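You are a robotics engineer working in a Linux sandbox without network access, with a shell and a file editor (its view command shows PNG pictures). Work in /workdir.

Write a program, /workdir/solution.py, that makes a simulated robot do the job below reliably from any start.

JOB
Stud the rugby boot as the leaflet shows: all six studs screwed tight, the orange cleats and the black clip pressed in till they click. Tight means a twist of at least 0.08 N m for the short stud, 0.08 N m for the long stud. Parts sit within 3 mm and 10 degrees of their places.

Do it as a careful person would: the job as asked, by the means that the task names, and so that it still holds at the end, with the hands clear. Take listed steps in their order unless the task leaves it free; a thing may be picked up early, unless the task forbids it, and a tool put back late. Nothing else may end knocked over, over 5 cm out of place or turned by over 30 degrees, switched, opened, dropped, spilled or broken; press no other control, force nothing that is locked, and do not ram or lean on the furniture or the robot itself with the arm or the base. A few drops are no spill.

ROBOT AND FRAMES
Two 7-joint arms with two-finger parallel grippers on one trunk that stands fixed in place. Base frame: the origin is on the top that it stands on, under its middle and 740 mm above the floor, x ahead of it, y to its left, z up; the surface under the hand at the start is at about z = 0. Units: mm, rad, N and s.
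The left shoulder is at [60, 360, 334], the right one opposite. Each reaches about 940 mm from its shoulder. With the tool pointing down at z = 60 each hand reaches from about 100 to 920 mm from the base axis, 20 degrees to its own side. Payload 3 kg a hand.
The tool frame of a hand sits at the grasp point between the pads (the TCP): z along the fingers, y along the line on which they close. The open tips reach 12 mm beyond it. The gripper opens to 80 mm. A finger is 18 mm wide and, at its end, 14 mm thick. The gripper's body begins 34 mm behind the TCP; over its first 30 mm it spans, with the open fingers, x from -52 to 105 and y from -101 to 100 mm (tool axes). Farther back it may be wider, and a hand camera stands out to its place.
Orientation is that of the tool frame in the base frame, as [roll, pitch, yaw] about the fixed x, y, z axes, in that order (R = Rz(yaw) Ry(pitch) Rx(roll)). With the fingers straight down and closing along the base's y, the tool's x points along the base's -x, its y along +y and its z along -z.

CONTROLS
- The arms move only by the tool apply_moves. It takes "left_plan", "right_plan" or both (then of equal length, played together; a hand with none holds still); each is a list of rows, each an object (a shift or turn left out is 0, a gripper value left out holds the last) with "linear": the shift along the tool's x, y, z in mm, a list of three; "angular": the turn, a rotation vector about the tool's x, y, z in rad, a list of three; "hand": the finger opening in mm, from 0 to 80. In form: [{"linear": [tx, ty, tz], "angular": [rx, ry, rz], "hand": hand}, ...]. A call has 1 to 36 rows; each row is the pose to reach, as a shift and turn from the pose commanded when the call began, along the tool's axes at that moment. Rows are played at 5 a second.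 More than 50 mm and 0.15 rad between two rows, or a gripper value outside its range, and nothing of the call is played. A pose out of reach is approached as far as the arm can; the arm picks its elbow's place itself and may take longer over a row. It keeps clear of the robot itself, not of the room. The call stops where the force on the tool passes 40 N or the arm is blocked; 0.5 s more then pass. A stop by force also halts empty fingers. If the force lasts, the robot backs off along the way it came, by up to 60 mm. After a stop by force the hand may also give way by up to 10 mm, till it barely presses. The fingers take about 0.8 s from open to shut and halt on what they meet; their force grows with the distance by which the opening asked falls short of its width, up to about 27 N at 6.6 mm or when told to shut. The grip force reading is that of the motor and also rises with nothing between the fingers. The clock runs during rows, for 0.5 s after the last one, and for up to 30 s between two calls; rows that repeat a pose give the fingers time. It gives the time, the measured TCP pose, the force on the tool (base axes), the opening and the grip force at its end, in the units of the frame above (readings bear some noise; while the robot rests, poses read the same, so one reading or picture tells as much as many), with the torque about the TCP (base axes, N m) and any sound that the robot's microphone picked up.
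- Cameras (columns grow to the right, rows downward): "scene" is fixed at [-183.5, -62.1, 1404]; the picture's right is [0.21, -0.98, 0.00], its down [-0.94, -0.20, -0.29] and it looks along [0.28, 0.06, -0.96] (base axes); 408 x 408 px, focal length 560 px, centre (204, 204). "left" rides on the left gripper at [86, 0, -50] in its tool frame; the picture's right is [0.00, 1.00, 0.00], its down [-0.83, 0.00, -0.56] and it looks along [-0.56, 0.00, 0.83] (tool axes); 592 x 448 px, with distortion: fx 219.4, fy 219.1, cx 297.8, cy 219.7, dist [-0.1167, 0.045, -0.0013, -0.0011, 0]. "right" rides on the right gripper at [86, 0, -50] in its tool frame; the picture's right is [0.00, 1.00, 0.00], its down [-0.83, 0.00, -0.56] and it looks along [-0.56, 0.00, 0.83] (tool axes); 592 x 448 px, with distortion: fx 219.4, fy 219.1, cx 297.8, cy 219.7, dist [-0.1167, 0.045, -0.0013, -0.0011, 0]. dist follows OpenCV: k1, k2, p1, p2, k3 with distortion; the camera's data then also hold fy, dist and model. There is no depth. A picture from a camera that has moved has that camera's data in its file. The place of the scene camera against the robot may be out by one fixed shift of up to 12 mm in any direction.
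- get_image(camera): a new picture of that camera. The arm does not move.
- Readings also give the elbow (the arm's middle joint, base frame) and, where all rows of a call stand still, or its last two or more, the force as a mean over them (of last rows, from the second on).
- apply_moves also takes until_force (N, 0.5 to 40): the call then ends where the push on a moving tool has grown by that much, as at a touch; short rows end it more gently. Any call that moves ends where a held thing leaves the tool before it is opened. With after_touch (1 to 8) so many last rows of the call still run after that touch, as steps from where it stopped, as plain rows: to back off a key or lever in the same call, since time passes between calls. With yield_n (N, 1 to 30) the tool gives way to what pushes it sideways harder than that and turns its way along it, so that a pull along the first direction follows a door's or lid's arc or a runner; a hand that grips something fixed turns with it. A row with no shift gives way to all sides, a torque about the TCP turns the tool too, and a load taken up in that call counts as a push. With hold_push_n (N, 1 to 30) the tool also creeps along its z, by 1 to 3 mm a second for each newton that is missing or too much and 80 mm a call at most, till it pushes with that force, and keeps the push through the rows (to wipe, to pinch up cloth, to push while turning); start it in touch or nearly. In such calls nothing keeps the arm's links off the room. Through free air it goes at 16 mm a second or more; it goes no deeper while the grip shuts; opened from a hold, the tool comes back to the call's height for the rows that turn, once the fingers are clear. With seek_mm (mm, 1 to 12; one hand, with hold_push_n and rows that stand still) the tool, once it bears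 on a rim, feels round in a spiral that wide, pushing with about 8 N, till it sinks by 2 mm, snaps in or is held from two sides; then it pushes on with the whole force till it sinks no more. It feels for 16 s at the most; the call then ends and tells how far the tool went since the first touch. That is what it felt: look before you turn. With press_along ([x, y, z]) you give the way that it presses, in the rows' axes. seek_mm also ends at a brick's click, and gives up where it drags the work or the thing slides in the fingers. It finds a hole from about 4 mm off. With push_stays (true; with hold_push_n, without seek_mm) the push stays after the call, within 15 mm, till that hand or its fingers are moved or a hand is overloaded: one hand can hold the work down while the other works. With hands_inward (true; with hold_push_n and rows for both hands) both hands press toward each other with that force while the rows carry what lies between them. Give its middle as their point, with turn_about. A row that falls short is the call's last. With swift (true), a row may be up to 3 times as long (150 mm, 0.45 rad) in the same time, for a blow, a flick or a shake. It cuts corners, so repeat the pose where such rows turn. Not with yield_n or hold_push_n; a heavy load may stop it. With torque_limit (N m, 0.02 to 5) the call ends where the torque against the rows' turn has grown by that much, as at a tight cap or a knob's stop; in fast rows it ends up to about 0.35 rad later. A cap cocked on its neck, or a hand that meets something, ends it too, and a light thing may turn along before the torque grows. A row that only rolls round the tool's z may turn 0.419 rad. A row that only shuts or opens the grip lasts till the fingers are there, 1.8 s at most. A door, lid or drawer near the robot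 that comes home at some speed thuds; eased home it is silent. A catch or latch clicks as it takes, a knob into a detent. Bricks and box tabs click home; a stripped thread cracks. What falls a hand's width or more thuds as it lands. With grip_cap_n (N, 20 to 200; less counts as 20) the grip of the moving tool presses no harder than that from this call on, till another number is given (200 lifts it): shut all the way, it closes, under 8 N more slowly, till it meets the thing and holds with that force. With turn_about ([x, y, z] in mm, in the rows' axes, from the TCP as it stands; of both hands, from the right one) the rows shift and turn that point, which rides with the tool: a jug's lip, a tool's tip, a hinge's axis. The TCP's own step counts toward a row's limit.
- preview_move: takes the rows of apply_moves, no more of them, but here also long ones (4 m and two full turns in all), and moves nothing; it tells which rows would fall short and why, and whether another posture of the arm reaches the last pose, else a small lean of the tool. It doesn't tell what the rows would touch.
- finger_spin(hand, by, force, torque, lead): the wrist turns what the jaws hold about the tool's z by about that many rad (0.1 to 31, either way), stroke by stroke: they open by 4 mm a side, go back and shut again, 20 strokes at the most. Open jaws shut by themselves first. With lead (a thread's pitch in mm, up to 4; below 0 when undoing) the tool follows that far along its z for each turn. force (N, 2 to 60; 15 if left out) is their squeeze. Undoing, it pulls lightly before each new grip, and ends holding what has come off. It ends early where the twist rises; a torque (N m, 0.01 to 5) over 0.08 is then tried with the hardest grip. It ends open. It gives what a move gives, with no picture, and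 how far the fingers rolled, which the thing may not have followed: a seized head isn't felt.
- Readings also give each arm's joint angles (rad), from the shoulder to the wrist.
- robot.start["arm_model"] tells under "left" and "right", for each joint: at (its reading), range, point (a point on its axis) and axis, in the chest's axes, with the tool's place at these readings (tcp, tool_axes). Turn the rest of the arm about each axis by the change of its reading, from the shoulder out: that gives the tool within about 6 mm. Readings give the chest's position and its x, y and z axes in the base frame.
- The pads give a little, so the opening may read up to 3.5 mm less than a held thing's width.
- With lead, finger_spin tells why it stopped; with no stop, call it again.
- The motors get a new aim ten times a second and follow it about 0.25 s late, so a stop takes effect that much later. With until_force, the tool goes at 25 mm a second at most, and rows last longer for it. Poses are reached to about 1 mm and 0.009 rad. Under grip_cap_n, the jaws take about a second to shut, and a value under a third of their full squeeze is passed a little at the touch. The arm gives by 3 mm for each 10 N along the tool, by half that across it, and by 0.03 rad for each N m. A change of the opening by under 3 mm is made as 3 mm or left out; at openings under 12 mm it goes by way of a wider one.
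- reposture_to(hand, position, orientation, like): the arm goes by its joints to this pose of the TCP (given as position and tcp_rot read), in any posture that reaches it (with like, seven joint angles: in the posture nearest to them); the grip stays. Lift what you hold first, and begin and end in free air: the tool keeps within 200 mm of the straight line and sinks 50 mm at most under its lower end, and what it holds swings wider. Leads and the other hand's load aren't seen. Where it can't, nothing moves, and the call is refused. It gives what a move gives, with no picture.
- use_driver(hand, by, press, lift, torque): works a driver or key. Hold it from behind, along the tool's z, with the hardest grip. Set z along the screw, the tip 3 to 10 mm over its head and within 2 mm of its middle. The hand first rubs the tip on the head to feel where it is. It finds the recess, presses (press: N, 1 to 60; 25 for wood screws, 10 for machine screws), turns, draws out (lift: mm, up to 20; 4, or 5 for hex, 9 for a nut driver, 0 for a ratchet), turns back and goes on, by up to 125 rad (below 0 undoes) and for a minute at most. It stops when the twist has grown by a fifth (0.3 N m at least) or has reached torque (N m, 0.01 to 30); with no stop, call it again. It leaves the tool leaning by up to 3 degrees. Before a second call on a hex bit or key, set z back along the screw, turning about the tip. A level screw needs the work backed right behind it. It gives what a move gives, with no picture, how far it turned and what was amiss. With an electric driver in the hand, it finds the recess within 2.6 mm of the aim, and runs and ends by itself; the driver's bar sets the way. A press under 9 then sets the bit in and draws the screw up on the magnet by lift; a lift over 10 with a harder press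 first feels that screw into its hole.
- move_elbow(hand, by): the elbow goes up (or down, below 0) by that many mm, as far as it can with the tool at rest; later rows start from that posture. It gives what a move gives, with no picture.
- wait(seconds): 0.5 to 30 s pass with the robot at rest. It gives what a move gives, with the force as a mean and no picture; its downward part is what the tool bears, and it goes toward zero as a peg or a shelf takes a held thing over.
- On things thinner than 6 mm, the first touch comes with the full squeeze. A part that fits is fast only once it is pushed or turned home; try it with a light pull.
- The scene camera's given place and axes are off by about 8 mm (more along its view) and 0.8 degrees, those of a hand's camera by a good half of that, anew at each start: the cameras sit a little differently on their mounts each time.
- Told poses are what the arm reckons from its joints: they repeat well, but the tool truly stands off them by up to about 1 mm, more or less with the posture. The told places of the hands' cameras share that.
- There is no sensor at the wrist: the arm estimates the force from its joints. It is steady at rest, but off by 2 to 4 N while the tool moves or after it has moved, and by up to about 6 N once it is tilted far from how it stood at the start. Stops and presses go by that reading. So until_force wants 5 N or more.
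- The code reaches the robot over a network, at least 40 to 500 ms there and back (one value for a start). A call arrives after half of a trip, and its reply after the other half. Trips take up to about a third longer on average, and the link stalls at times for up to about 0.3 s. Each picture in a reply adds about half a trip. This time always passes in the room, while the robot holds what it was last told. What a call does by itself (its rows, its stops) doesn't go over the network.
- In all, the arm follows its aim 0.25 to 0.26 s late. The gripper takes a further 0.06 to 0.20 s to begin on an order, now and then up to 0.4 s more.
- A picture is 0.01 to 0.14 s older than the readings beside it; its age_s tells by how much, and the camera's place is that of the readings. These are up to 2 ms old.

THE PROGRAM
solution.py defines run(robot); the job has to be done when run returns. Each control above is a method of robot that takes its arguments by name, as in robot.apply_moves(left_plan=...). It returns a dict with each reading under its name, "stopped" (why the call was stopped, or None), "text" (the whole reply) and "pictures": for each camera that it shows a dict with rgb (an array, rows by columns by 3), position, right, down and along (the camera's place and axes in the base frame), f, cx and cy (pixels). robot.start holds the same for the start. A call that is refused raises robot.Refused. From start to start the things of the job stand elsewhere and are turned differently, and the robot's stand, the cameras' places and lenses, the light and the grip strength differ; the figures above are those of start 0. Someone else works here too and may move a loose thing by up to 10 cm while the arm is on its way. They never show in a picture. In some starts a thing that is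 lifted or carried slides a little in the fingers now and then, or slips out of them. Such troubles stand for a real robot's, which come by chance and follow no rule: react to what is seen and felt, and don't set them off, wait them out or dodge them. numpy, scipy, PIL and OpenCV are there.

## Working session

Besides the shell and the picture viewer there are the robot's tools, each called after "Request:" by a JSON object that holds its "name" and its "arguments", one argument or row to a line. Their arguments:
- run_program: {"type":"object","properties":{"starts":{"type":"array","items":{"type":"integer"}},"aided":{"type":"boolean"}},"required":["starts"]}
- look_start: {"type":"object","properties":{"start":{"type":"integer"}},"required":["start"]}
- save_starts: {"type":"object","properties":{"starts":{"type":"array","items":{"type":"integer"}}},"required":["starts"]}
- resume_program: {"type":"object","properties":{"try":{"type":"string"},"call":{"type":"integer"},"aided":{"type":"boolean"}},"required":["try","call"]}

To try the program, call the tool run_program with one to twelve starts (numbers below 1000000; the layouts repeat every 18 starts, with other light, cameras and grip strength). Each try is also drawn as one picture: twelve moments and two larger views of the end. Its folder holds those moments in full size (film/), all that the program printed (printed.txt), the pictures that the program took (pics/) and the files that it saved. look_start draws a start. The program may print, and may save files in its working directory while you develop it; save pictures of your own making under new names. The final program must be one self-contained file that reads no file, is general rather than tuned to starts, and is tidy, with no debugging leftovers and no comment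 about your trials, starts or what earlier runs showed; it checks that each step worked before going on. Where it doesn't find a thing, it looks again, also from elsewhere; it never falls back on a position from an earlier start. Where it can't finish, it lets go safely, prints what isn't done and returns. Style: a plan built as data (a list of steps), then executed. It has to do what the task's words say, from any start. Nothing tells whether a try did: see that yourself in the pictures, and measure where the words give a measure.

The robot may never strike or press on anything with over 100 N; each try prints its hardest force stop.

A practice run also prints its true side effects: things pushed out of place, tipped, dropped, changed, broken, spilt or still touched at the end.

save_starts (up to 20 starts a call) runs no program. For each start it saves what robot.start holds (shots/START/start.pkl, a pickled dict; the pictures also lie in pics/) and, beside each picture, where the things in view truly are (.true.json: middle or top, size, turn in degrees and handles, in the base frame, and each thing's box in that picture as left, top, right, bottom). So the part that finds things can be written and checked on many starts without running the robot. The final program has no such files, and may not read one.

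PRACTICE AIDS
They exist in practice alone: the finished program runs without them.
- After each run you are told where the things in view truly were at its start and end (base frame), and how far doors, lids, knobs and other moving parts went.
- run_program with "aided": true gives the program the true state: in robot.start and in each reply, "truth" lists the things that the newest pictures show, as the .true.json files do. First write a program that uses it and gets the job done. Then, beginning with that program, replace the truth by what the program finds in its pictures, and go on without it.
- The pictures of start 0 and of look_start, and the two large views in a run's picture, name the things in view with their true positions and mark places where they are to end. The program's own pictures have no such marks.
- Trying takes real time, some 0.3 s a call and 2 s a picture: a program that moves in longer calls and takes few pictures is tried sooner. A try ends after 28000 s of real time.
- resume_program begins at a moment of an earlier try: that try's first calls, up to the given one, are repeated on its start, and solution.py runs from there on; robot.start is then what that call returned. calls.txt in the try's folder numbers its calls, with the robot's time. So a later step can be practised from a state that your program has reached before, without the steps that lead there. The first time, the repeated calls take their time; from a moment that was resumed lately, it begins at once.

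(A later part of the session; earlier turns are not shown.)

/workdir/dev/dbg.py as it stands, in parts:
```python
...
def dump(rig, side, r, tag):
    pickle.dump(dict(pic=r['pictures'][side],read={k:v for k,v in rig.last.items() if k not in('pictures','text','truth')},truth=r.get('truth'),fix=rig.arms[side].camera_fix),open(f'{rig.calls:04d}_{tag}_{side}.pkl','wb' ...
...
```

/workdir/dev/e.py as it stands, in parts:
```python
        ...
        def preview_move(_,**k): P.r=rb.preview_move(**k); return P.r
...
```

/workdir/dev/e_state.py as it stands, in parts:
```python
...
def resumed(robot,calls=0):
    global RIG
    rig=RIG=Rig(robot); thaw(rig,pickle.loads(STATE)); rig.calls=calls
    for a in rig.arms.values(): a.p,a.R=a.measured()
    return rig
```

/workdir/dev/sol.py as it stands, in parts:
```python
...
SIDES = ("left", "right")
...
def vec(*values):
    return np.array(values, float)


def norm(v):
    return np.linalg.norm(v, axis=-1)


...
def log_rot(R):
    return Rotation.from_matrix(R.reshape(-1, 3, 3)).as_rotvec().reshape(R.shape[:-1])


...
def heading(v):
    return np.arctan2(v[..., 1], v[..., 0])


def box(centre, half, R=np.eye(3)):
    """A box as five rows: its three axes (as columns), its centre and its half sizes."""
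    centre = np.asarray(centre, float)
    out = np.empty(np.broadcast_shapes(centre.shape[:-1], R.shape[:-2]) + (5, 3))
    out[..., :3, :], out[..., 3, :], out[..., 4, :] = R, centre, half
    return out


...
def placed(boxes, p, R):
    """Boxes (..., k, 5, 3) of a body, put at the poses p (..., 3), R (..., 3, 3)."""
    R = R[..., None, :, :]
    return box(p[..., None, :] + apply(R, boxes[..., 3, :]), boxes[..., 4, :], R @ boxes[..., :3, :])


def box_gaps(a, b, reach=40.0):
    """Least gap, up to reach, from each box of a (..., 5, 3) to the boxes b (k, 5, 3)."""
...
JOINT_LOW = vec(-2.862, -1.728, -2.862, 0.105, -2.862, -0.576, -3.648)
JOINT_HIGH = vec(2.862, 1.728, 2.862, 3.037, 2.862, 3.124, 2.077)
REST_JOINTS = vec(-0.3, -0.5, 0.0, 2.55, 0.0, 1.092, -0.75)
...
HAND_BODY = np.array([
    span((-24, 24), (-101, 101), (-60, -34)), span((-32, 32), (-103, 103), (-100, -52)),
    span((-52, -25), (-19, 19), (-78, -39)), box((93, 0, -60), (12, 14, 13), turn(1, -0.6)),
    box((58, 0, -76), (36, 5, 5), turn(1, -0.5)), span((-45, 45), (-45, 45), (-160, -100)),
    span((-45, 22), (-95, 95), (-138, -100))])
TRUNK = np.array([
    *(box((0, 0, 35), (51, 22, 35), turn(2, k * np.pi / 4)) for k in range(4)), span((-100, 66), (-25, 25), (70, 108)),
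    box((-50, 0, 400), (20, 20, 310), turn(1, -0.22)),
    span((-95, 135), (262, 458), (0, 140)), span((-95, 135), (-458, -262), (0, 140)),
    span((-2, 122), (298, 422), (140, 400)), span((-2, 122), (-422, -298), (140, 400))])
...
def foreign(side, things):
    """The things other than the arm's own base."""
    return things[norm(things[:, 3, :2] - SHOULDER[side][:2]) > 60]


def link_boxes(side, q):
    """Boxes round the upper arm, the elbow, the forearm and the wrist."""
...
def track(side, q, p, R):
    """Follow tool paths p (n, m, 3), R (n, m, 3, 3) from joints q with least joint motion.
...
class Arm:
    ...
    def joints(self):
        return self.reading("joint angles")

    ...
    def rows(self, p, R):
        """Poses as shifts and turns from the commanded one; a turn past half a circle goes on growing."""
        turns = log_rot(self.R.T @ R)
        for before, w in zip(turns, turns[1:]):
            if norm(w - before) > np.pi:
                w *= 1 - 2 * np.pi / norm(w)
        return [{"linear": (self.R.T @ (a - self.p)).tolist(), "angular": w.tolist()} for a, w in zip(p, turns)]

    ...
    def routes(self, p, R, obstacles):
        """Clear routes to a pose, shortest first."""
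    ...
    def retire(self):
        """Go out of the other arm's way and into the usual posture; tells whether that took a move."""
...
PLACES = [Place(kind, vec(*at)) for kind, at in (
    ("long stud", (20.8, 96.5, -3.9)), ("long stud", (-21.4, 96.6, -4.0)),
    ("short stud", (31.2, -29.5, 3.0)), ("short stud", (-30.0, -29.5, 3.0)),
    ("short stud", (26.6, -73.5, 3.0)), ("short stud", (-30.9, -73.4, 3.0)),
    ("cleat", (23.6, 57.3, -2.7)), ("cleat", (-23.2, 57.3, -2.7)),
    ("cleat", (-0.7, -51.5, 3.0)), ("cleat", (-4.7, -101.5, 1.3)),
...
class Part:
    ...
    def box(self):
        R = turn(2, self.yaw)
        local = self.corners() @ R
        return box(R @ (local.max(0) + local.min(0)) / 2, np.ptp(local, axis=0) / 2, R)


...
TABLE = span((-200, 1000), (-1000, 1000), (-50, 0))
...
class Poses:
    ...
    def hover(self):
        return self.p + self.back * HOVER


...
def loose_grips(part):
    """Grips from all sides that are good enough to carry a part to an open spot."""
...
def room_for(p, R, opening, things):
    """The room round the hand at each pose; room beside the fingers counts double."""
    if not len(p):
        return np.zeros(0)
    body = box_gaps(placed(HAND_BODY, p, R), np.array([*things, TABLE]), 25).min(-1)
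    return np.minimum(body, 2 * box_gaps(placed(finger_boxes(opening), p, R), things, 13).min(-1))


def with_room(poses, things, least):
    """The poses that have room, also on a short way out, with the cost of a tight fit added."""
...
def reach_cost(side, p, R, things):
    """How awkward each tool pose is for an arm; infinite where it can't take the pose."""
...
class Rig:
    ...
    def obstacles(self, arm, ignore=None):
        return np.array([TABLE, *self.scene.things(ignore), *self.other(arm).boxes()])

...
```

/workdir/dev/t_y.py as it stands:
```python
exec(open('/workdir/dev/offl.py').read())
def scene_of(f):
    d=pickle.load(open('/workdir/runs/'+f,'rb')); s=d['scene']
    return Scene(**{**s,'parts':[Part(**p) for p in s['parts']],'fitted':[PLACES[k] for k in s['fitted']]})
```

View /workdir/v.png

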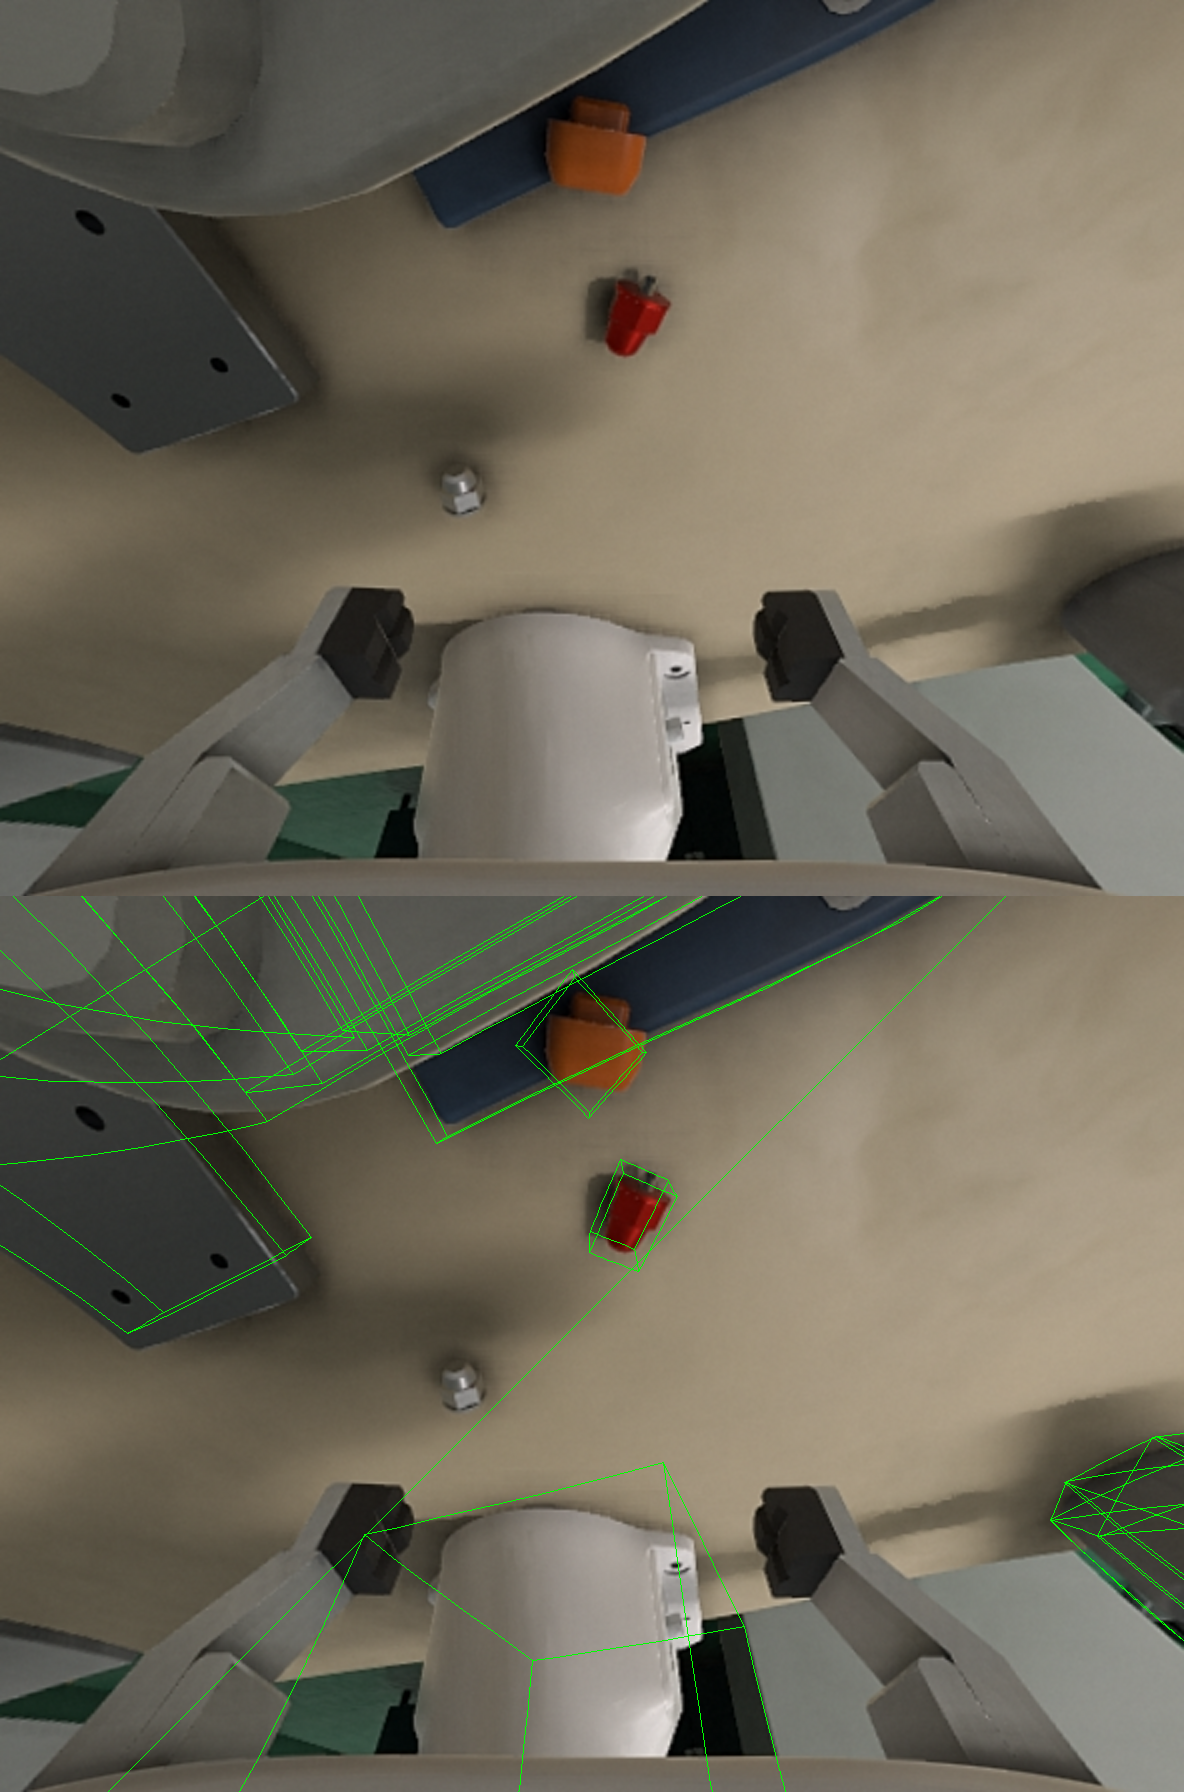

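```bash
cd /workdir/dev; cat > t_z.py <<'E'
exec(open('/workdir/dev/t_y.py').read())
S=scene_of('033_start7/state_0314.state')
part=[p for p in S.parts if p.kind=='cleat' and norm(p.xy-(314,225))<15][0]
part.xy=vec(314.1,225.3); part.yaw=np.radians(-33); part.rest='lying'; part.floor=12
S.parts=[p for p in S.parts if p.kind in('cleat','clip')]; S.fitted=list(PLACES[:6])
things=S.things(part)
PITCHES=np.r_[-0.9:-0.3:0.04, -0.28:1.3:0.05]
rng=np.random.default_rng(0)
for room in (1,-3,-6):
    slim=box(things[:, 3], things[:, 4] + min(room, 0) * vec(1, 1, 0), things[:, :3])
    G=with_room(loose_grips(part),slim,1); G=G[np.argsort(G.cost)]
    print(room,len(G)); seen=[]
    for g in (G[i] for i in range(len(G))):
        if any(norm(log_rot(g.R.T@r))<0.1 for r in seen): continue
        seen.append(g.R)
        if len(seen)>12: break
        s=f"{g.p.round()} pitch {np.arcsin(g.R[2,0]):.2f} head {np.degrees(heading(g.R[:,0])):.0f} cost {g.cost:.1f} op {g.opening:.0f} room {room_for(g.p[None],g.R[None],g.opening[None],things)[0]:.1f} hand-base {box_gaps(placed(HAND_BODY,g.p,g.R),TRUNK[[6,8]],200).min():.0f}"
        for side in SIDES:
            seeds=np.clip(REST_JOINTS+rng.normal(size=(300,7))*1.2,JOINT_LOW+.1,JOINT_HIGH-.1)
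            q,_=track(side,seeds,np.tile(g.p,(300,6,1)),np.tile(g.R,(300,6,1,1)))
            q,r=track(side,q[:,-1],np.tile(g.p,(300,1,1)),np.tile(g.R,(300,1,1,1))); q=q[:,0]
            gap=box_gaps(link_boxes(side,q),foreign(side,np.array([*things,TABLE])),100).min(-1)
            sc=np.where(r>0,np.minimum(gap,r*200),-99); k=sc.argmax()
            s+=f"\n      {side} n{(r>0).sum()} gap {gap[k]:.0f} room {r[k]:.2f} {q[k].round(2)} rc {reach_cost(side,g.p[None],g.R[None],things)}"
        print(s)
E
python3 t_z.py
```

```text
1 48
[307. 225.  29.] pitch 1.02 head 4 cost 18.4 op 39 room 3.6 hand-base 9
      left n149 gap 54 room 0.11 [ 1.79  0.49 -0.68  2.93 -2.14  0.83  0.37] rc [inf]
      right n160 gap -7 room 0.06 [ 0.28  1.67  1.28  1.95 -2.61  1.94 -1.02] rc [inf]
[306. 208.  29.] pitch 1.02 head -3 cost 19.8 op 70 room 4.9 hand-base 13
      left n104 gap 21 room 0.11 [ 1.91  0.54 -0.73  2.93 -2.24  0.82  0.44] rc [inf]
      right n163 gap -12 room 0.06 [ 0.31  1.67  1.3   1.94 -2.53  2.05 -0.92] rc [inf]
[301. 241.  29.] pitch 1.02 head 12 cost 25.9 op 70 room 4.9 hand-base 8
      left n158 gap 30 room 0.11 [-1.25 -0.53  2.39  2.93 -2.    0.73  0.37] rc [9.71]
      right n141 gap -3 room 0.06 [ 0.27  1.67  1.27  1.96 -2.68  1.84 -1.1 ] rc [inf]
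[311. 244.  28.] pitch 1.07 head -11 cost 29.6 op 69 room 1.6 hand-base 14
      left n99 gap 44 room 0.18 [ 2.67  1.3  -0.72  2.86 -2.54  0.39  1.53] rc [inf]
      right n166 gap -64 room 0.38 [-0.91 -1.35  2.16  1.71 -0.08  0.7  -1.22] rc [inf]
[303. 243.  30.] pitch -0.66 head -176 cost 31.1 op 70 room 2.1 hand-base 31
      left n89 gap 47 room 0.16 [-1.26 -0.49  2.15  2.87 -2.67  0.38 -2.52] rc [inf]
      right n117 gap 2 room 0.06 [ 1.69  0.82 -0.46  1.87 -0.78  0.44  2.01] rc [inf]
[306. 208.  29.] pitch 0.92 head -3 cost 31.6 op 70 room 1.0 hand-base 19
      left n110 gap 31 room 0.12 [-1.2  -0.52  2.3   2.91 -2.37  0.69  0.45] rc [10.1]
      right n161 gap 1 room 0.06 [ 0.27  1.67  1.33  1.94 -2.46  1.99 -0.93] rc [inf]
[305. 207.  29.] pitch 0.92 head 4 cost 33.9 op 70 room 1.4 hand-base 23
      left n139 gap 36 room 0.15 [-1.21 -0.51  2.3   2.89 -2.19  0.63  0.37] rc [inf]
      right n145 gap 17 room 0.11 [ 0.22  1.62  1.29  2.02 -2.49  1.88 -0.99] rc [6.03]
-3 92
[307. 225.  29.] pitch 1.02 head 4 cost 16.5 op 39 room 3.6 hand-base 9
      left n129 gap 24 room 0.12 [ 1.9   0.54 -0.75  2.92 -2.13  0.77  0.41] rc [inf]
      right n165 gap -7 room 0.06 [ 0.28  1.67  1.28  1.95 -2.61  1.94 -1.02] rc [inf]
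[306. 226.  29.] pitch 1.02 head -3 cost 16.8 op 39 room 2.5 hand-base 13
      left n114 gap 17 room 0.08 [-1.23 -0.56  2.4   2.95 -2.29  0.83  0.5 ] rc [15.21]
      right n162 gap -26 room 0.06 [ 0.36  1.67  1.3   1.86 -2.52  2.03 -0.93] rc [inf]
[308. 225.  29.] pitch 1.02 head 12 cost 19.9 op 33 room -1.4 hand-base 15
      left n151 gap 29 room 0.15 [ 1.89  0.54 -0.76  2.89 -1.97  0.71  0.33] rc [8.83]
      right n128 gap 8 room 0.25 [ 0.28  1.48  1.18  2.   -2.51  1.75 -0.97] rc [6.16]
[304. 208.  29.] pitch 1.02 head -11 cost 20.1 op 69 room 0.9 hand-base 16
      left n113 gap 34 room 0.12 [-0.42 -1.32  2.36  2.78 -2.74  0.28  1.7 ] rc [inf]
      right n155 gap -31 room 0.06 [ 0.38  1.67  1.32  1.84 -2.44  2.12 -0.84] rc [inf]
[304. 225.  30.] pitch -0.66 head -176 cost 24.3 op 39 room 0.9 hand-base 32
      left n95 gap 47 room 0.20 [-1.24 -0.51  2.15  2.83 -2.62  0.34 -2.54] rc [inf]
      right n96 gap -7 room 0.06 [ 1.74  0.81 -0.53  1.94 -0.76  0.38  2.02] rc [inf]
[306. 208.  29.] pitch 0.92 head -3 cost 25.3 op 70 room 1.0 hand-base 19
      left n117 gap 42 room 0.12 [ 1.91  0.5  -0.82  2.92 -2.36  0.7   0.43] rc [10.1]
      right n151 gap 1 room 0.06 [ 0.27  1.67  1.33  1.94 -2.46  1.99 -0.93] rc [inf]
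[304. 208.  29.] pitch 0.92 head -11 cost 25.8 op 69 room 0.1 hand-base 22
      left n105 gap 24 room 0.09 [ 1.96  0.53 -0.84  2.95 -2.52  0.76  0.53] rc [inf]
      right n174 gap -17 room 0.07 [ 0.34  1.66  1.34  1.86 -2.37  2.05 -0.84] rc [inf]
[305. 207.  29.] pitch 0.92 head 4 cost 29.2 op 70 room 1.4 hand-base 23
      left n136 gap 34 room 0.15 [-1.2  -0.51  2.3   2.89 -2.19  0.63  0.37] rc [inf]
      right n150 gap 16 room 0.19 [ 0.25  1.54  1.25  2.01 -2.41  1.83 -0.94] rc [6.03]
[307. 208.  30.] pitch -0.66 head 177 cost 29.9 op 70 room -1.3 hand-base 41
      left n103 gap 51 room 0.19 [ 1.74  0.38 -0.88  2.85 -2.63  0.44 -2.75] rc [inf]
      right n120 gap -18 room 0.06 [ 1.8   0.81 -0.58  1.97 -0.62  0.44  2.02] rc [inf]
[306. 223.  28.] pitch 1.07 head 19 cost 33.8 op 33 room -2.9 hand-base 4
      left n178 gap 36 room 0.17 [ 1.83  0.53 -0.68  2.86 -1.74  0.76  0.22] rc [6.3]
      right n176 gap 27 room 0.97 [ 1.51  0.76 -0.19  1.95 -1.81  0.77 -0.44] rc [3.49]
-6 164
[307. 225.  29.] pitch 0.97 head 4 cost 15.8 op 39 room -1.8 hand-base 11
      left n144 gap 32 room 0.12 [-1.23 -0.53  2.34  2.92 -2.2   0.71  0.42] rc [10.78]
      right n147 gap -1 room 0.06 [ 0.27  1.67  1.3   1.95 -2.57  1.92 -1.02] rc [inf]
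[306. 226.  29.] pitch 1.02 head -3 cost 16.8 op 39 room 2.5 hand-base 13
      left n118 gap 19 room 0.13 [ 2.66  1.31 -0.79  2.76 -2.73  0.2   1.71] rc [15.21]
      right n162 gap -26 room 0.06 [-2.78 -1.67 -1.84  1.86 -2.52  2.03 -0.93] rc [inf]
[307. 226.  29.] pitch 1.02 head -11 cost 17.1 op 38 room -0.1 hand-base 16
      left n133 gap 36 room 0.18 [-0.45 -1.29  2.38  2.83 -2.68  0.34  1.63] rc [inf]
      right n157 gap -44 room 0.45 [-1.12 -1.05  2.41  1.78 -0.6   0.74 -0.91] rc [inf]
[308. 225.  29.] pitch 1.02 head 12 cost 18.9 op 39 room -2.7 hand-base 15
      left n141 gap 34 room 0.14 [ 1.87  0.53 -0.75  2.89 -1.97  0.72  0.32] rc [8.83]
      right n141 gap 13 room 0.10 [ 0.22  1.63  1.25  2.02 -2.66  1.83 -1.07] rc [6.16]
[308. 225.  30.] pitch -0.66 head 177 cost 19.9 op 39 room -2.3 hand-base 41
      left n92 gap 50 room 0.16 [ 1.68  0.36 -0.88  2.88 -2.69  0.48 -2.74] rc [inf]
      right n112 gap -13 room 0.07 [-1.39 -0.83  2.62  1.9  -0.63  0.48  2.01] rc [inf]
[308. 225.  30.] pitch -0.66 head -176 cost 20.8 op 39 room -3.0 hand-base 36
      left n86 gap 45 room 0.21 [ 1.9   0.52 -0.99  2.82 -2.64  0.34 -2.51] rc [inf]
      right n128 gap -7 room 0.07 [-1.4  -0.81  2.61  1.94 -0.76  0.38  2.01] rc [inf]
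[309. 226.  29.] pitch 1.02 head -18 cost 21.0 op 32 room -9.3 hand-base 17
      left n107 gap 40 room 0.16 [-0.38 -1.34  2.46  2.87 -2.69  0.46  1.7 ] rc [6.74]
      right n169 gap -51 room 0.24 [-0.82 -1.49  2.04  1.7   0.31  0.83 -1.41] rc [inf]
[306. 208.  29.] pitch 0.92 head -3 cost 22.1 op 70 room 1.0 hand-base 19
      left n112 gap 32 room 0.12 [ 1.94  0.51 -0.84  2.91 -2.37  0.69  0.45] rc [10.1]
      right n154 gap 1 room 0.06 [ 0.27  1.67  1.33  1.94 -2.46  1.99 -0.93] rc [inf]
[304. 208.  29.] pitch 0.92 head -11 cost 22.5 op 69 room 0.1 hand-base 22
      left n131 gap 20 room 0.09 [ 1.97  0.54 -0.84  2.94 -2.52  0.75  0.54] rc [inf]
      right n181 gap -17 room 0.06 [-2.8  -1.66 -1.8   1.86 -2.37  2.06 -0.84] rc [inf]
[306. 208.  30.] pitch -0.66 head 170 cost 22.9 op 69 room -2.1 hand-base 44
      left n92 gap 24 room 0.12 [-0.28 -1.4   2.4   2.92  2.68  0.62 -0.5 ] rc [13.04]
      right n114 gap -27 room 0.06 [ 1.82  0.83 -0.58  1.92 -0.49  0.54  2.02] rc [inf]
[305. 224.  29.] pitch 0.92 head 12 cost 25.8 op 39 room -3.6 hand-base 16
      left n121 gap 32 room 0.15 [-1.19 -0.53  2.26  2.89 -2.07  0.58  0.35] rc [8.68]
      right n149 gap 21 room 0.12 [ 0.21  1.61  1.27  2.02 -2.55  1.77 -1.08] rc [5.81]
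[306. 223.  29.] pitch 1.02 head 19 cost 25.8 op 39 room -5.3 hand-base 6
      left n160 gap 50 room 0.16 [ 1.78  0.48 -0.68  2.87 -1.79  0.74  0.2 ] rc [6.63]
      right n195 gap 27 room 0.33 [ 0.26  1.39  1.13  2.06 -2.53  1.61 -0.98] rc [3.5]
```

```bash
cd /workdir/dev; cat res.sh e_state.py build.sh; cat dbg.py | head -40; cat sub.py
```

```text
#!/bin/bash
# res.sh statefile body.py : build a solution that starts from a frozen state
cd /workdir/dev; python - "$1" > e_state.py <<'P'
import sys; print('STATE=',open(sys.argv[1],'rb').read())
P
cat >> e_state.py <<'P'
def resumed(robot,calls=0):
    global RIG
    rig=RIG=Rig(robot); thaw(rig,pickle.loads(STATE)); rig.calls=calls
    for a in rig.arms.values(): a.p,a.R=a.measured()
    return rig
P
cat log.py e_full.py e_state.py $2 > e.py; ./build.sh e.py
STATE= b'\x80\x04\x95\xe6\t\x00\x00\x00\x00\x00\x00}\x94(\x8c\x05scene\x94}\x94(\x8c\x04boot\x94\x8c\x16numpy._core.multiarray\x94\x8c\x0c_reconstruct\x94\x93\x94\x8c\x05numpy\x94\x8c\x07ndarray\x94\x93\x94K\x00\x85\x94C\x01b\x94\x87\x94R\x94(K\x01K\x06\x85\x94h\x07\x8c\x05dtype\x94\x93\x94\x8c\x02f8\x94\x89\x88\x87\x94R\x94(K\x03\x8c\x01<\x94NNNJ\xff\xff\xff\xffJ\xff\xff\xff\xffK\x00t\x94b\x89C0\xf1\x1f+\xdfN^s@\x11\xda:m\x18H\x02@n\x96\t!\xcd\xb8^@\xcf0\xcfO\x18\x1c\xb3?Y\xa22!u+\x8c?\x1d\x91\xd5\x0f\xb6\x18\xf5?\x94t\x94b\x8c\x03jig\x94h\x06h\tK\x00\x85\x94h\x0b\x87\x94R\x94(K\x01K\x06\x85\x94h\x13\x89C0\xfa\xb78~\x174s@\xccS \x8c\x19}\xe8\xbf\xff\x03\xf7\x10\x1d\xbf^@\x86\xfeag\xa6\x10\xd0\xbf\x8e\xda\xd5\xf2\x99\xc9\xc4?\x90&\xa0\xf7\xcf\xd5\xd8?\x94t\x94b\x8c\x07leaflet\x94h\x06h\tK\x00\x85\x94h\x0b\x87\x94R\x94(K\x01K\x03\x85\x94h\x13\x89C\x18\xfa\xb78>\x14\xae\x7f@\xccS \x8c\x19}\xe8\xbf\x00\x00\x00\x00\x00\x00\x00\x00\x94t\x94bh\x06h\tK\x00\x85\x94h\x0b\x87\x94R\x94(K\x01K\x03K\x03\x86\x94h\x13\x89CH6\x01\xdc\x0b\xff\xff\xef?\xe7\xf2\x86\xb0\xff?O?\x00\x00\x00\x00\x00\x00\x00\x00\xe7\xf2\x86\xb0\xff?O\xbf6\x01\xdc\x0b\xff\xff\xef?\x00\x00\x00\x00\x00\x00\x00\x00\x00\x00\x00\x00\x00\x00\x00\x00\x00\x00\x00\x00\x00\x00\x00\x00\x00\x00\x00\x00\x00\x00\xf0?\x94t\x94b\x86\x94\x8c\x0cleaflet_slid\x94\x88\x8c\x04bins\x94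]\x94h\x06h\tK\x00\x85\x94h\x0b\x87\x94R\x94(K\x01K\x05K\x03\x86\x94h\x13\x89Cx\x07\\\x143&\xa6\x91<\x00\x00\x00\x00\x00\x00\xf0\xbf\x00\x00\x00\x00\x00\x00\x00\x00\x00\x00\x00\x00\x00\x00\xf0?\x07\\\x143&\xa6\x91<\x00\x00\x00\x00\x00\x00\x00\x00\x00\x00\x00\x00\x00\x00\x00\x00\x00\x00\x00\x00\x00\x00\x00\x00\x00\x00\x00\x00\x00\x00\xf0?\x00\x00\x00\x80\x0b*\x7f@\x00\x00\x00@\xc1\x03}@\x00\x00\x00\x00\x00\xe0P@\x00\x00\x00\xc0\xff\xffZ@\x00\x00\x00\xe0\xff\xbfQ@\x00\x00\x00\x00\x00\xe0P@\x94t\x94ba\x8c\x05parts\x94]\x94(}\x94(\x8c\x04kind\x94\x8c\nshort stud\x94\x8c\x04rest\x94\x8c\x05lying\x94\x8c\x02xy\x94h\x06h\tK\x00\x85\x94h\x0b\x87\x94R\x94(K\x01K\x02\x85\x94h\x13\x89C\x10\xb3\xe4\xd7\xf7@l|@ oo\x11<\xe1o@\x94t\x94b\x8c\x03yaw\x94h\x04\x8c\x06scalar\x94\x93\x94h\x13C\x08"\xb0"=\xf1\x88\x02@\x94\x86\x94R\x94\x8c\x05floor\x94G\x00\x00\x00\x00\x00\x00\x00\x00\x8c\x07seen_by\x94N\x8c\x06staged\x94\x89\x8c\x08failures\x94K\x00u}\x94(h9h:h;h<h=h\x06h\tK\x00\x85\x94h\x0b\x87\x94R\x94(K\x01K\x02\x85\x94h\x13\x89C\x10K\x14\xad\xb4a\xaak@q"\x0f\xea\xc9\xf3b@\x94t\x94bhDhFh\x13C\x08\xe4|>\xd0\x0fS\x04\xc0\x94\x86\x94R\x94hJG\x00\x00\x00\x00\x00\x00\x00\x00hKNhL\x89hMK\x00u}\x94(h9\x8c\tlong stud\x94h;h<h=h\x06h\tK\x00\x85\x94h\x0b\x87\x94R\x94(K\x01K\x02\x85\x94h\x13\x89C\x10b\xbe\xf1\x16\x1e\x8fx@\x8ce"\x9b\xd7$u@\x94t\x94bhDhFh\x13C\x08\xa7dc\xdf|7\x05\xc0\x94\x86\x94R\x94hJG\x00\x00\x00\x00\x00\x00\x00\x00hKNhL\x89hMK\x00u}\x94(h9h:h;h<h=h\x06h\tK\x00\x85\x94h\x0b\x87\x94R\x94(K\x01K\x02\x85\x94h\x13\x89C\x10g3\xd22J\xbef@C\xb5\xf1\xf4\xb3\xd2I@\x94t\x94bhDhFh\x13C\x08\xa227\xb2\'\x88\xf3?\x94\x86\x94R\x94hJG\x00\x00\x00\x00\x00\x00\x00\x00hKNhL\x89hMK\x00u}\x94(h9h:h;h<h=h\x06h\tK\x00\x85\x94h\x0b\x87\x94R\x94(K\x01K\x02\x85\x94h\x13\x89C\x10\xd18y\x17\xe8Gx@\xfc\x86b\xa5\xbb\t\x12@\x94t\x94bhDhFh\x13C\x087\xff\x0c\xb6\xb5S\xfa?\x94\x86\x94R\x94hJG\x00\x00\x00\x00\x00\x00\x00\x00hKNhL\x89hMK\x00ue\x8c\x06fitted\x94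]\x94(K\x06K\tK\nK\x00e\x8c\x05flats\x94]\x94(h\x06h\tK\x00\x85\x94h\x0b\x87\x94R\x94(K\x01K\x05K\x03\x86\x94h\x13\x89Cx\x00\x00\x00\x00\x00\x00\xf0?\x00\x00\x00\x00\x00\x00\x00\x80\x00\x00\x00\x00\x00\x00\x00\x00\x00\x00\x00\x00\x00\x00\x00\x00\x00\x00\x00\x00\x00\x00\xf0?\x00\x00\x00\x00\x00\x00\x00\x00\x00\x00\x00\x00\x00\x00\x00\x00\x00\x00\x00\x00\x00\x00\x00\x00\x00\x00\x00\x00\x00\x00\xf0?\x00\x00\x00\xc0\x0b\xbas@\x00\x00\x00\xe0|Xn\xc0\x00\x00\x00\x00\x00\x00 @\x00\x00\x00\xc0\xff\x7fP@\x00\x00\x00\x80\xff\x7fF@\x00\x00\x00\x00\x00\x00 @\x94t\x94bh\x06h\tK\x00\x85\x94h\x0b\x87\x94R\x94(K\x01K\x05K\x03\x86\x94h\x13\x89Cx\x07\\\x143&\xa6\x91<\x00\x00\x00\x00\x00\x00\xf0\xbf\x00\x00\x00\x00\x00\x00\x00\x00\x00\x00\x00\x00\x00\x00\xf0?\x07\\\x143&\xa6\x91<\x00\x00\x00\x00\x00\x00\x00\x00\x00\x00\x00\x00\x00\x00\x00\x00\x00\x00\x00\x00\x00\x00\x00\x00\x00\x00\x00\x00\x00\x00\xf0?\x00\x00\x00\xc0\x0b\xbas@\x00\x00\x00\x00\x83Gm@\x00\x00\x00\x00\x00\x00 @\x00\x00\x00@\x00\x00E@\x00\x00\x00\x00\x00\x80P@\x00\x00\x00\x00\x00\x00 @\x94t\x94bh\x06h\tK\x00\x85\x94h\x0b\x87\x94R\x94(K\x01K\x05K\x03\x86\x94h\x13\x89Cx\x07\\\x143&\xa6\x91<\x00\x00\x00\x00\x00\x00\xf0\xbf\x00\x00\x00\x00\x00\x00\x00\x00\x00\x00\x00\x00\x00\x00\xf0?\x07\\\x143&\xa6\x91<\x00\x00\x00\x00\x00\x00\x00\x00\x00\x00\x00\x00\x00\x00\x00\x00\x00\x00\x00\x00\x00\x00\x00\x00\x00\x00\x00\x00\x00\x00\xf0?\x00\x00\x00\xc0\x0b\xea~@\x00\x00\x00\x80>\xbcz\xc0\x00\x00\x00\x00\x00\x00\x00@\x00\x00\x00\x00\x00\xc0`@\x00\x00\x00\x00\x00\x80O@\x00\x00\x00\x00\x00\x00\x00@\x94t\x94beu\x8c\x04aims\x94}\x94(\x8c\x05right\x94h<\x86\x94h\x06h\tK\x00\x85\x94h\x0b\x87\x94R\x94(K\x01K\x03\x85\x94h\x13\x89C\x18\x00\x00\x00\x00\x00\x00\x00\x00\x00\x00\x00\x00\x00\x00\x00\x00\x00\x00\x00\x00\x00\x00\x00\x00\x94t\x94b\x8c\x04left\x94\x8c\x07upright\x94\x86\x94h\x06h\tK\x00\x85\x94h\x0b\x87\x94R\x94(K\x01K\x03\x85\x94h\x13\x89C\x18333333\xfb?\x00\x00\x00\x00\x00\x00\x00\x00\x00\x00\x00\x00\x00\x00\x00\x00\x94t\x94bh\x97h<\x86\x94h\x06h\tK\x00\x85\x94h\x0b\x87\x94R\x94(K\x01K\x03\x85\x94h\x13\x89C\x18\x00\x00\x00\x00\x00\x00\x00\x00\x00\x00\x00\x00\x00\x00\x00\x00\x00\x00\x00\x00\x00\x00\x00\x00\x94t\x94bu\x8c\x06sweeps\x94K\x02\x8c\x04arms\x94}\x94(h\x97}\x94(\x8c\x04side\x94h\x97\x8c\x07opening\x94G@9\x00\x00\x00\x00\x00\x00\x8c\x05laden\x94\x89\x8c\ncamera_fix\x94h\x06h\tK\x00\x85\x94h\x0b\x87\x94R\x94(K\x01K\x06\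x85\x94h\x13\x89C02\x01\x17g\xcc(\xfb\xbf\xa9^\x1f\xe1\x94Q\x0f\xc0\xfc@<x\x16\xad\x17\xc0;\\\x84f\xf0-\xc7\xbf\xdf\xe0\xb7\xaav\xed\xc8\xbf?\x1ca\t\xcd\xc7\xe7?\x94t\x94b\x8c\x01p\x94h\x06h\tK\x00\x85\x94h\x0b\x87\x94R\x94(K\x01K\x03\x85\x94h\x13\x89C\x18\xf0\x85\xc9T\xc1\x86t@\xb8\xdc\xd2jH\xa4I@\xf86\xfd\xd9\x8f\xa5g@\x94t\x94b\x8c\x01R\x94h\x06h\tK\x00\x85\x94h\x0b\x87\x94R\x94(K\x01K\x03K\x03\x86\x94h\x13\x89CH\n#\xd4~\xa1\x91\x8a\xbfn\xcf/\x84O\xff\xef?`\ty\xdbk\x17P<n\xcf/\x84O\xff\xef?\x12#\xd4~\xa1\x91\x8a?\x14*\xd2\xa4=\xa6\xb1\xbc\xeb\xd9d\x12\xb2\xa6\xb1\xbch}\xdc\xcc\xea\xfa\x16<\x00\x00\x00\x00\x00\x00\xf0\xbf\x94t\x94buh\x8f}\x94(h\xabh\x8fh\xacG@3\x00\x00\x00\x00\x00\x00h\xad\x89h\xaeh\x06h\tK\x00\x85\x94h\x0b\x87\x94R\x94(K\x01K\x06\x85\x94h\x13\x89C0\xfd\xbd\x9f\x18\t;\xf2\xbfL\xadrP\xdb\xa1\xfb?R\x9d\xc5\n\x1a\xf3\n@\xc9@\xc7\xab\xa2\xbc\xda\xbf\x8e\x876\xb0\x93V\x92\xbf\xb2\xb9\xa8k\xe7\t\xf0?\x94t\x94bh\xb5h\x06h\tK\x00\x85\x94h\x0b\x87\x94R\x94(K\x01K\x03\x85\x94h\x13\x89C\x18\xcd\xcc\xcc\xcc\xcc\xe4z@fffff\x9e}\xc033333Cu@\x94t\x94bh\xbch\x06h\tK\x00\x85\x94h\x0b\x87\x94R\x94(K\x01K\x03K\x03\x86\x94h\x13\x89CH\xc1P\x14?\xc7\xca\xec\xbf\xbd\xf9.\x18\xf4\xed\xdb\xbf@\t\xccoZ\xc6F?Muxj\xf6\xed\xdb\xbf)Lp\xda\xc4\xca\xec?y\x96\xb35jzW\xbf\x00\x00\x00\x00\x00\x00\x00\x00s\x12,\x0c\x12\x18Z\xbf\xd7\xf5\x19W\xfd\xff\xef\xbf\x94t\x94buuu.'
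def resumed(robot,calls=0):
    global RIG
    rig=RIG=Rig(robot); thaw(rig,pickle.loads(STATE)); rig.calls=calls
    for a in rig.arms.values(): a.p,a.R=a.measured()
    return rig
#!/bin/bash
# build.sh [experiment.py]
cd /workdir/dev; cat src/*.py > sol.py
if [ -n "$1" ]; then cat sol.py dbg.py $1 > ../solution.py; else cp sol.py ../solution.py; fi

# ---- development helpers
import pickle, time, json, traceback
np.set_printoptions(precision=2, suppress=True, linewidth=170)
def extra(r):
    return [l for l in r['text'].split('\n') if not l.startswith(('left_','right_','chest','time','left joints','right joints','stops so far'))]
def dump(rig, side, r, tag):
    pickle.dump(dict(pic=r['pictures'][side],read={k:v for k,v in rig.last.items() if k not in('pictures','text','truth')},truth=r.get('truth'),fix=rig.arms[side].camera_fix),open(f'{rig.calls:04d}_{tag}_{side}.pkl','wb'))
def st(a): return f"{a.side} p={a.measured()[0]} gap={a.gap()} F={a.reading('contact_force')} t={a.rig.last['time']}"
def tshow(r,names=('boot','stud','cleat','clip')):
    return ' | '.join(f"{t['name'][:7]} {t['centre']} y{t['yaw']} t{t['tilt']} {t['foot_top_z']}" for t in r['truth'] if t['name'].split()[-1] in names and t['centre'][2]>50)
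KIND={'long stud':'long stud','short stud':'short stud','grip cleat':'cleat','shank clip':'clip'}
def true_part(t):
    kind=KIND[t['name']]; rest=min(SHAPES[kind].rests,key=lambda r:abs(SHAPES[kind].rests[r][0]-t['tilt']))
    z=t['foot_top_z'][0]; floor=0 if z<6 else 12 if z<14 else 16
    return Part(kind,rest,vec(*t['centre'][:2]),np.radians(t['yaw']+90),floor)
def true_leaflet(t):
    R=turn(2,np.radians(t['yaw']+90)); return vec(*t['centre'])*vec(1,1,0)-R[:,0]*98,R
def true_fixtures(S,T,leaflet=True):
    for t in T:
        if t['name']=='leaflet' and leaflet: S.leaflet=true_leaflet(t)
        if t['name']=='parts bin': S.bins=[box(vec(*t['centre']),vec(*t['size'])/2+10,turn(2,np.radians(t['yaw'])))]
    S.flats=true_flats(T)
def true_flats(T):
    return [box(vec(*t['centre']),vec(*t['size'])/2,turn(2,np.radians(t['yaw']))) for t in T if 'holder' in t['name'] or t['name']=='clipboard']
def sub(f,a,b,count=1):
    f=f if '.' in f else [x for x in __import__('glob').glob(f'/workdir/dev/src/{f}*')][0]
    s=open(f).read(); assert a in s,(f,a); open(f,'w').write(s.replace(a,b) if count==0 else s.replace(a,b,count))
```

```bash
cd /workdir/dev; cat > e_pv.py <<'E'
import re
def run(robot):
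    global PITCHES
    rig=resumed(robot); S=rig.scene
    for a in rig.arms.values(): a.opening=80.0
    part=[p for p in S.parts if p.kind=='cleat' and norm(p.xy-(314,225))<15][0]
    part.xy=vec(314.1,225.3); part.yaw=np.radians(-33); part.rest='lying'; part.floor=12
    S.parts=[part]; S.fitted=list(PLACES[:6]); things=S.things(part)
    PITCHES=np.r_[-0.66:-0.3:0.04, -0.28:1.2:0.05]
    slim=box(things[:, 3], things[:, 4] -3 * vec(1, 1, 0), things[:, :3])
    G=with_room(loose_grips(part),slim,1); G=G[np.argsort(G.cost)]; seen=[]; out=[]
    for side in SIDES: rig.arms[side].retire()
    for g in (G[i] for i in range(len(G))):
        if any(norm(log_rot(g.R.T@r.R))<0.06 and norm(g.p-r.p)<10 for r in seen): continue
        seen.append(g)
        for side in SIDES:
            arm=rig.arms[side]; arm.opening=g.opening; other=[6,8] if side=='right' else [7,9]
            for ps,Rs in islice(arm.routes(g.hover(),g.R,rig.obstacles(arm,part)),2):
                ps=np.array([*ps,(g.hover()+g.p)/2,g.p]); Rs=np.array([*Rs,g.R,g.R])
                keep=np.unique(np.linspace(0,len(ps)-1,36).round().astype(int)); ps,Rs=ps[keep],Rs[keep]
                t=robot.preview_move(**{f'{side}_plan':arm.rows(ps,Rs)})['text']
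                q,room=track(side,arm.joints(),ps[None],Rs[None]); q=q[0]
                out.append(dict(side=side,g=vars(g),ps=ps,Rs=Rs,q=q,text=t))
                m=re.search(r'\(row (\d+): (.*)',t); k=int(m[1])-1 if m else None
                hb=box_gaps(placed(HAND_BODY,ps,Rs),TRUNK[other],200).min(-1); lb=box_gaps(link_boxes(side,q),TRUNK[other],200).min(-1)
                print(side,g.p.round(),'pitch %.2f head %.0f cost %.0f'%(np.arcsin(g.R[2,0]),np.degrees(heading(g.R[:,0])),g.cost),'n',len(ps),
                      ('FAIL %d hb %s lb %s %s'%(k+1,hb[k-1:k+1].round(),lb[k-1:k+1].round(),m[2][:45]) if m else 'ok hb %.0f lb %.0f'%(hb.min(),lb.min())),file=open('pv.txt','a'))
            arm.opening=80.0
        if len(seen)>30: break
    pickle.dump(out,open('pv.pkl','wb'))
E
./res.sh ../runs/033_start7/state_0314.state e_pv.py
```

```text
(no output)
```

Request:
{"name": "run_program", "arguments": {
  "starts": [7]
}}

```text
start 7: the program ran to its end; ended at 23 s after 14 calls; force stops 0; side effects: none; picture: runs/034_start7/film.png
truly, at the start (base frame, mm): long stud middle [397.0, 448.0, 8.0], turned -157.0 degrees; long stud middle [266.0, 232.0, 8.0], turned -133.0 degrees; short stud middle [287.0, 462.0, 8.0], turned -127.0 degrees; short stud middle [455.0, 221.0, 8.0], turned -73.0 degrees; short stud middle [393.0, 328.0, 8.0], turned -79.0 degrees; short stud middle [312.0, 307.0, 8.0], turned 70.0 degrees; grip cleat middle [314.0, 226.0, 18.0], turned -121.0 degrees; grip cleat middle [253.0, -85.0, 6.0], turned 147.0 degrees; grip cleat middle [403.0, -207.0, 6.0], turned 78.0 degrees; grip cleat middle [438.0, 104.0, 6.0], turned -16.0 degrees; shank clip middle [158.0, -125.0, 8.0], turned 168.0 degrees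; leaflet middle [605.0, 124.0, 133.0], turned -90.0 degrees; rugby boot middle [356.0, 150.0, 79.0], turned -90.0 degrees; stud holder middle [366.0, 385.0, 8.0], turned -90.0 degrees; parts bin middle [601.0, 595.0, 63.0], turned -87.0 degrees
truly, at the end (base frame, mm): long stud middle [397.0, 448.0, 8.0], turned -157.0 degrees; long stud middle [266.0, 232.0, 8.0], turned -133.0 degrees; short stud middle [287.0, 462.0, 8.0], turned -127.0 degrees; short stud middle [455.0, 221.0, 8.0], turned -73.0 degrees; short stud middle [393.0, 328.0, 8.0], turned -79.0 degrees; short stud middle [312.0, 307.0, 8.0], turned 70.0 degrees; grip cleat middle [314.0, 226.0, 18.0], turned -121.0 degrees; grip cleat middle [253.0, -85.0, 6.0], turned 147.0 degrees; grip cleat middle [403.0, -207.0, 6.0], turned 78.0 degrees; grip cleat middle [438.0, 104.0, 6.0], turned -16.0 degrees; shank clip middle [158.0, -125.0, 8.0], turned 168.0 degrees; stud holder middle [366.0, 385.0, 8.0], turned -90.0 degrees; parts bin middle [601.0, 595.0, 63.0], turned -87.0 degrees; rugby boot middle [356.0, 150.0, 79.0], turned -90.0 degrees; clipboard middle [601.0, -295.0, 9.0], turned -176.0 degrees
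```

```bash
cd /workdir/dev; cat ../runs/034_start7/pv.txt
```

```text
right [304. 225.  30.] pitch -0.66 head -176 cost 24 n 28 FAIL 22 hb [69. 42.] lb [68. 35.] the arm would meet the other arm; short by 14
right [304. 225.  30.] pitch -0.66 head -176 cost 24 n 28 FAIL 22 hb [69. 42.] lb [68. 35.] the arm would meet the other arm; short by 14
right [306. 208.  29.] pitch 0.92 head -3 cost 25 n 29 FAIL 21 hb [92. 48.] lb [50. 20.] the arm would meet the other arm; short by 38
right [306. 208.  29.] pitch 0.92 head -3 cost 25 n 30 FAIL 21 hb [49. 12.] lb [61. 32.] the arm would meet the other arm; short by 18
right [303. 243.  30.] pitch -0.66 head -176 cost 25 n 29 FAIL 23 hb [67. 30.] lb [51. 19.] the arm would meet the other arm; short by 26
right [303. 243.  30.] pitch -0.66 head -176 cost 25 n 29 FAIL 23 hb [67. 30.] lb [51. 19.] the arm would meet the other arm; short by 26
right [306. 207.  30.] pitch -0.66 head -176 cost 31 n 30 FAIL 23 hb [30. 30.] lb [60. 49.] the arm would meet the other arm; short by 9.
right [306. 223.  28.] pitch 1.07 head 19 cost 34 n 30 ok hb -1 lb 25
right [306. 223.  28.] pitch 1.07 head 19 cost 34 n 29 ok hb -1 lb 25
```

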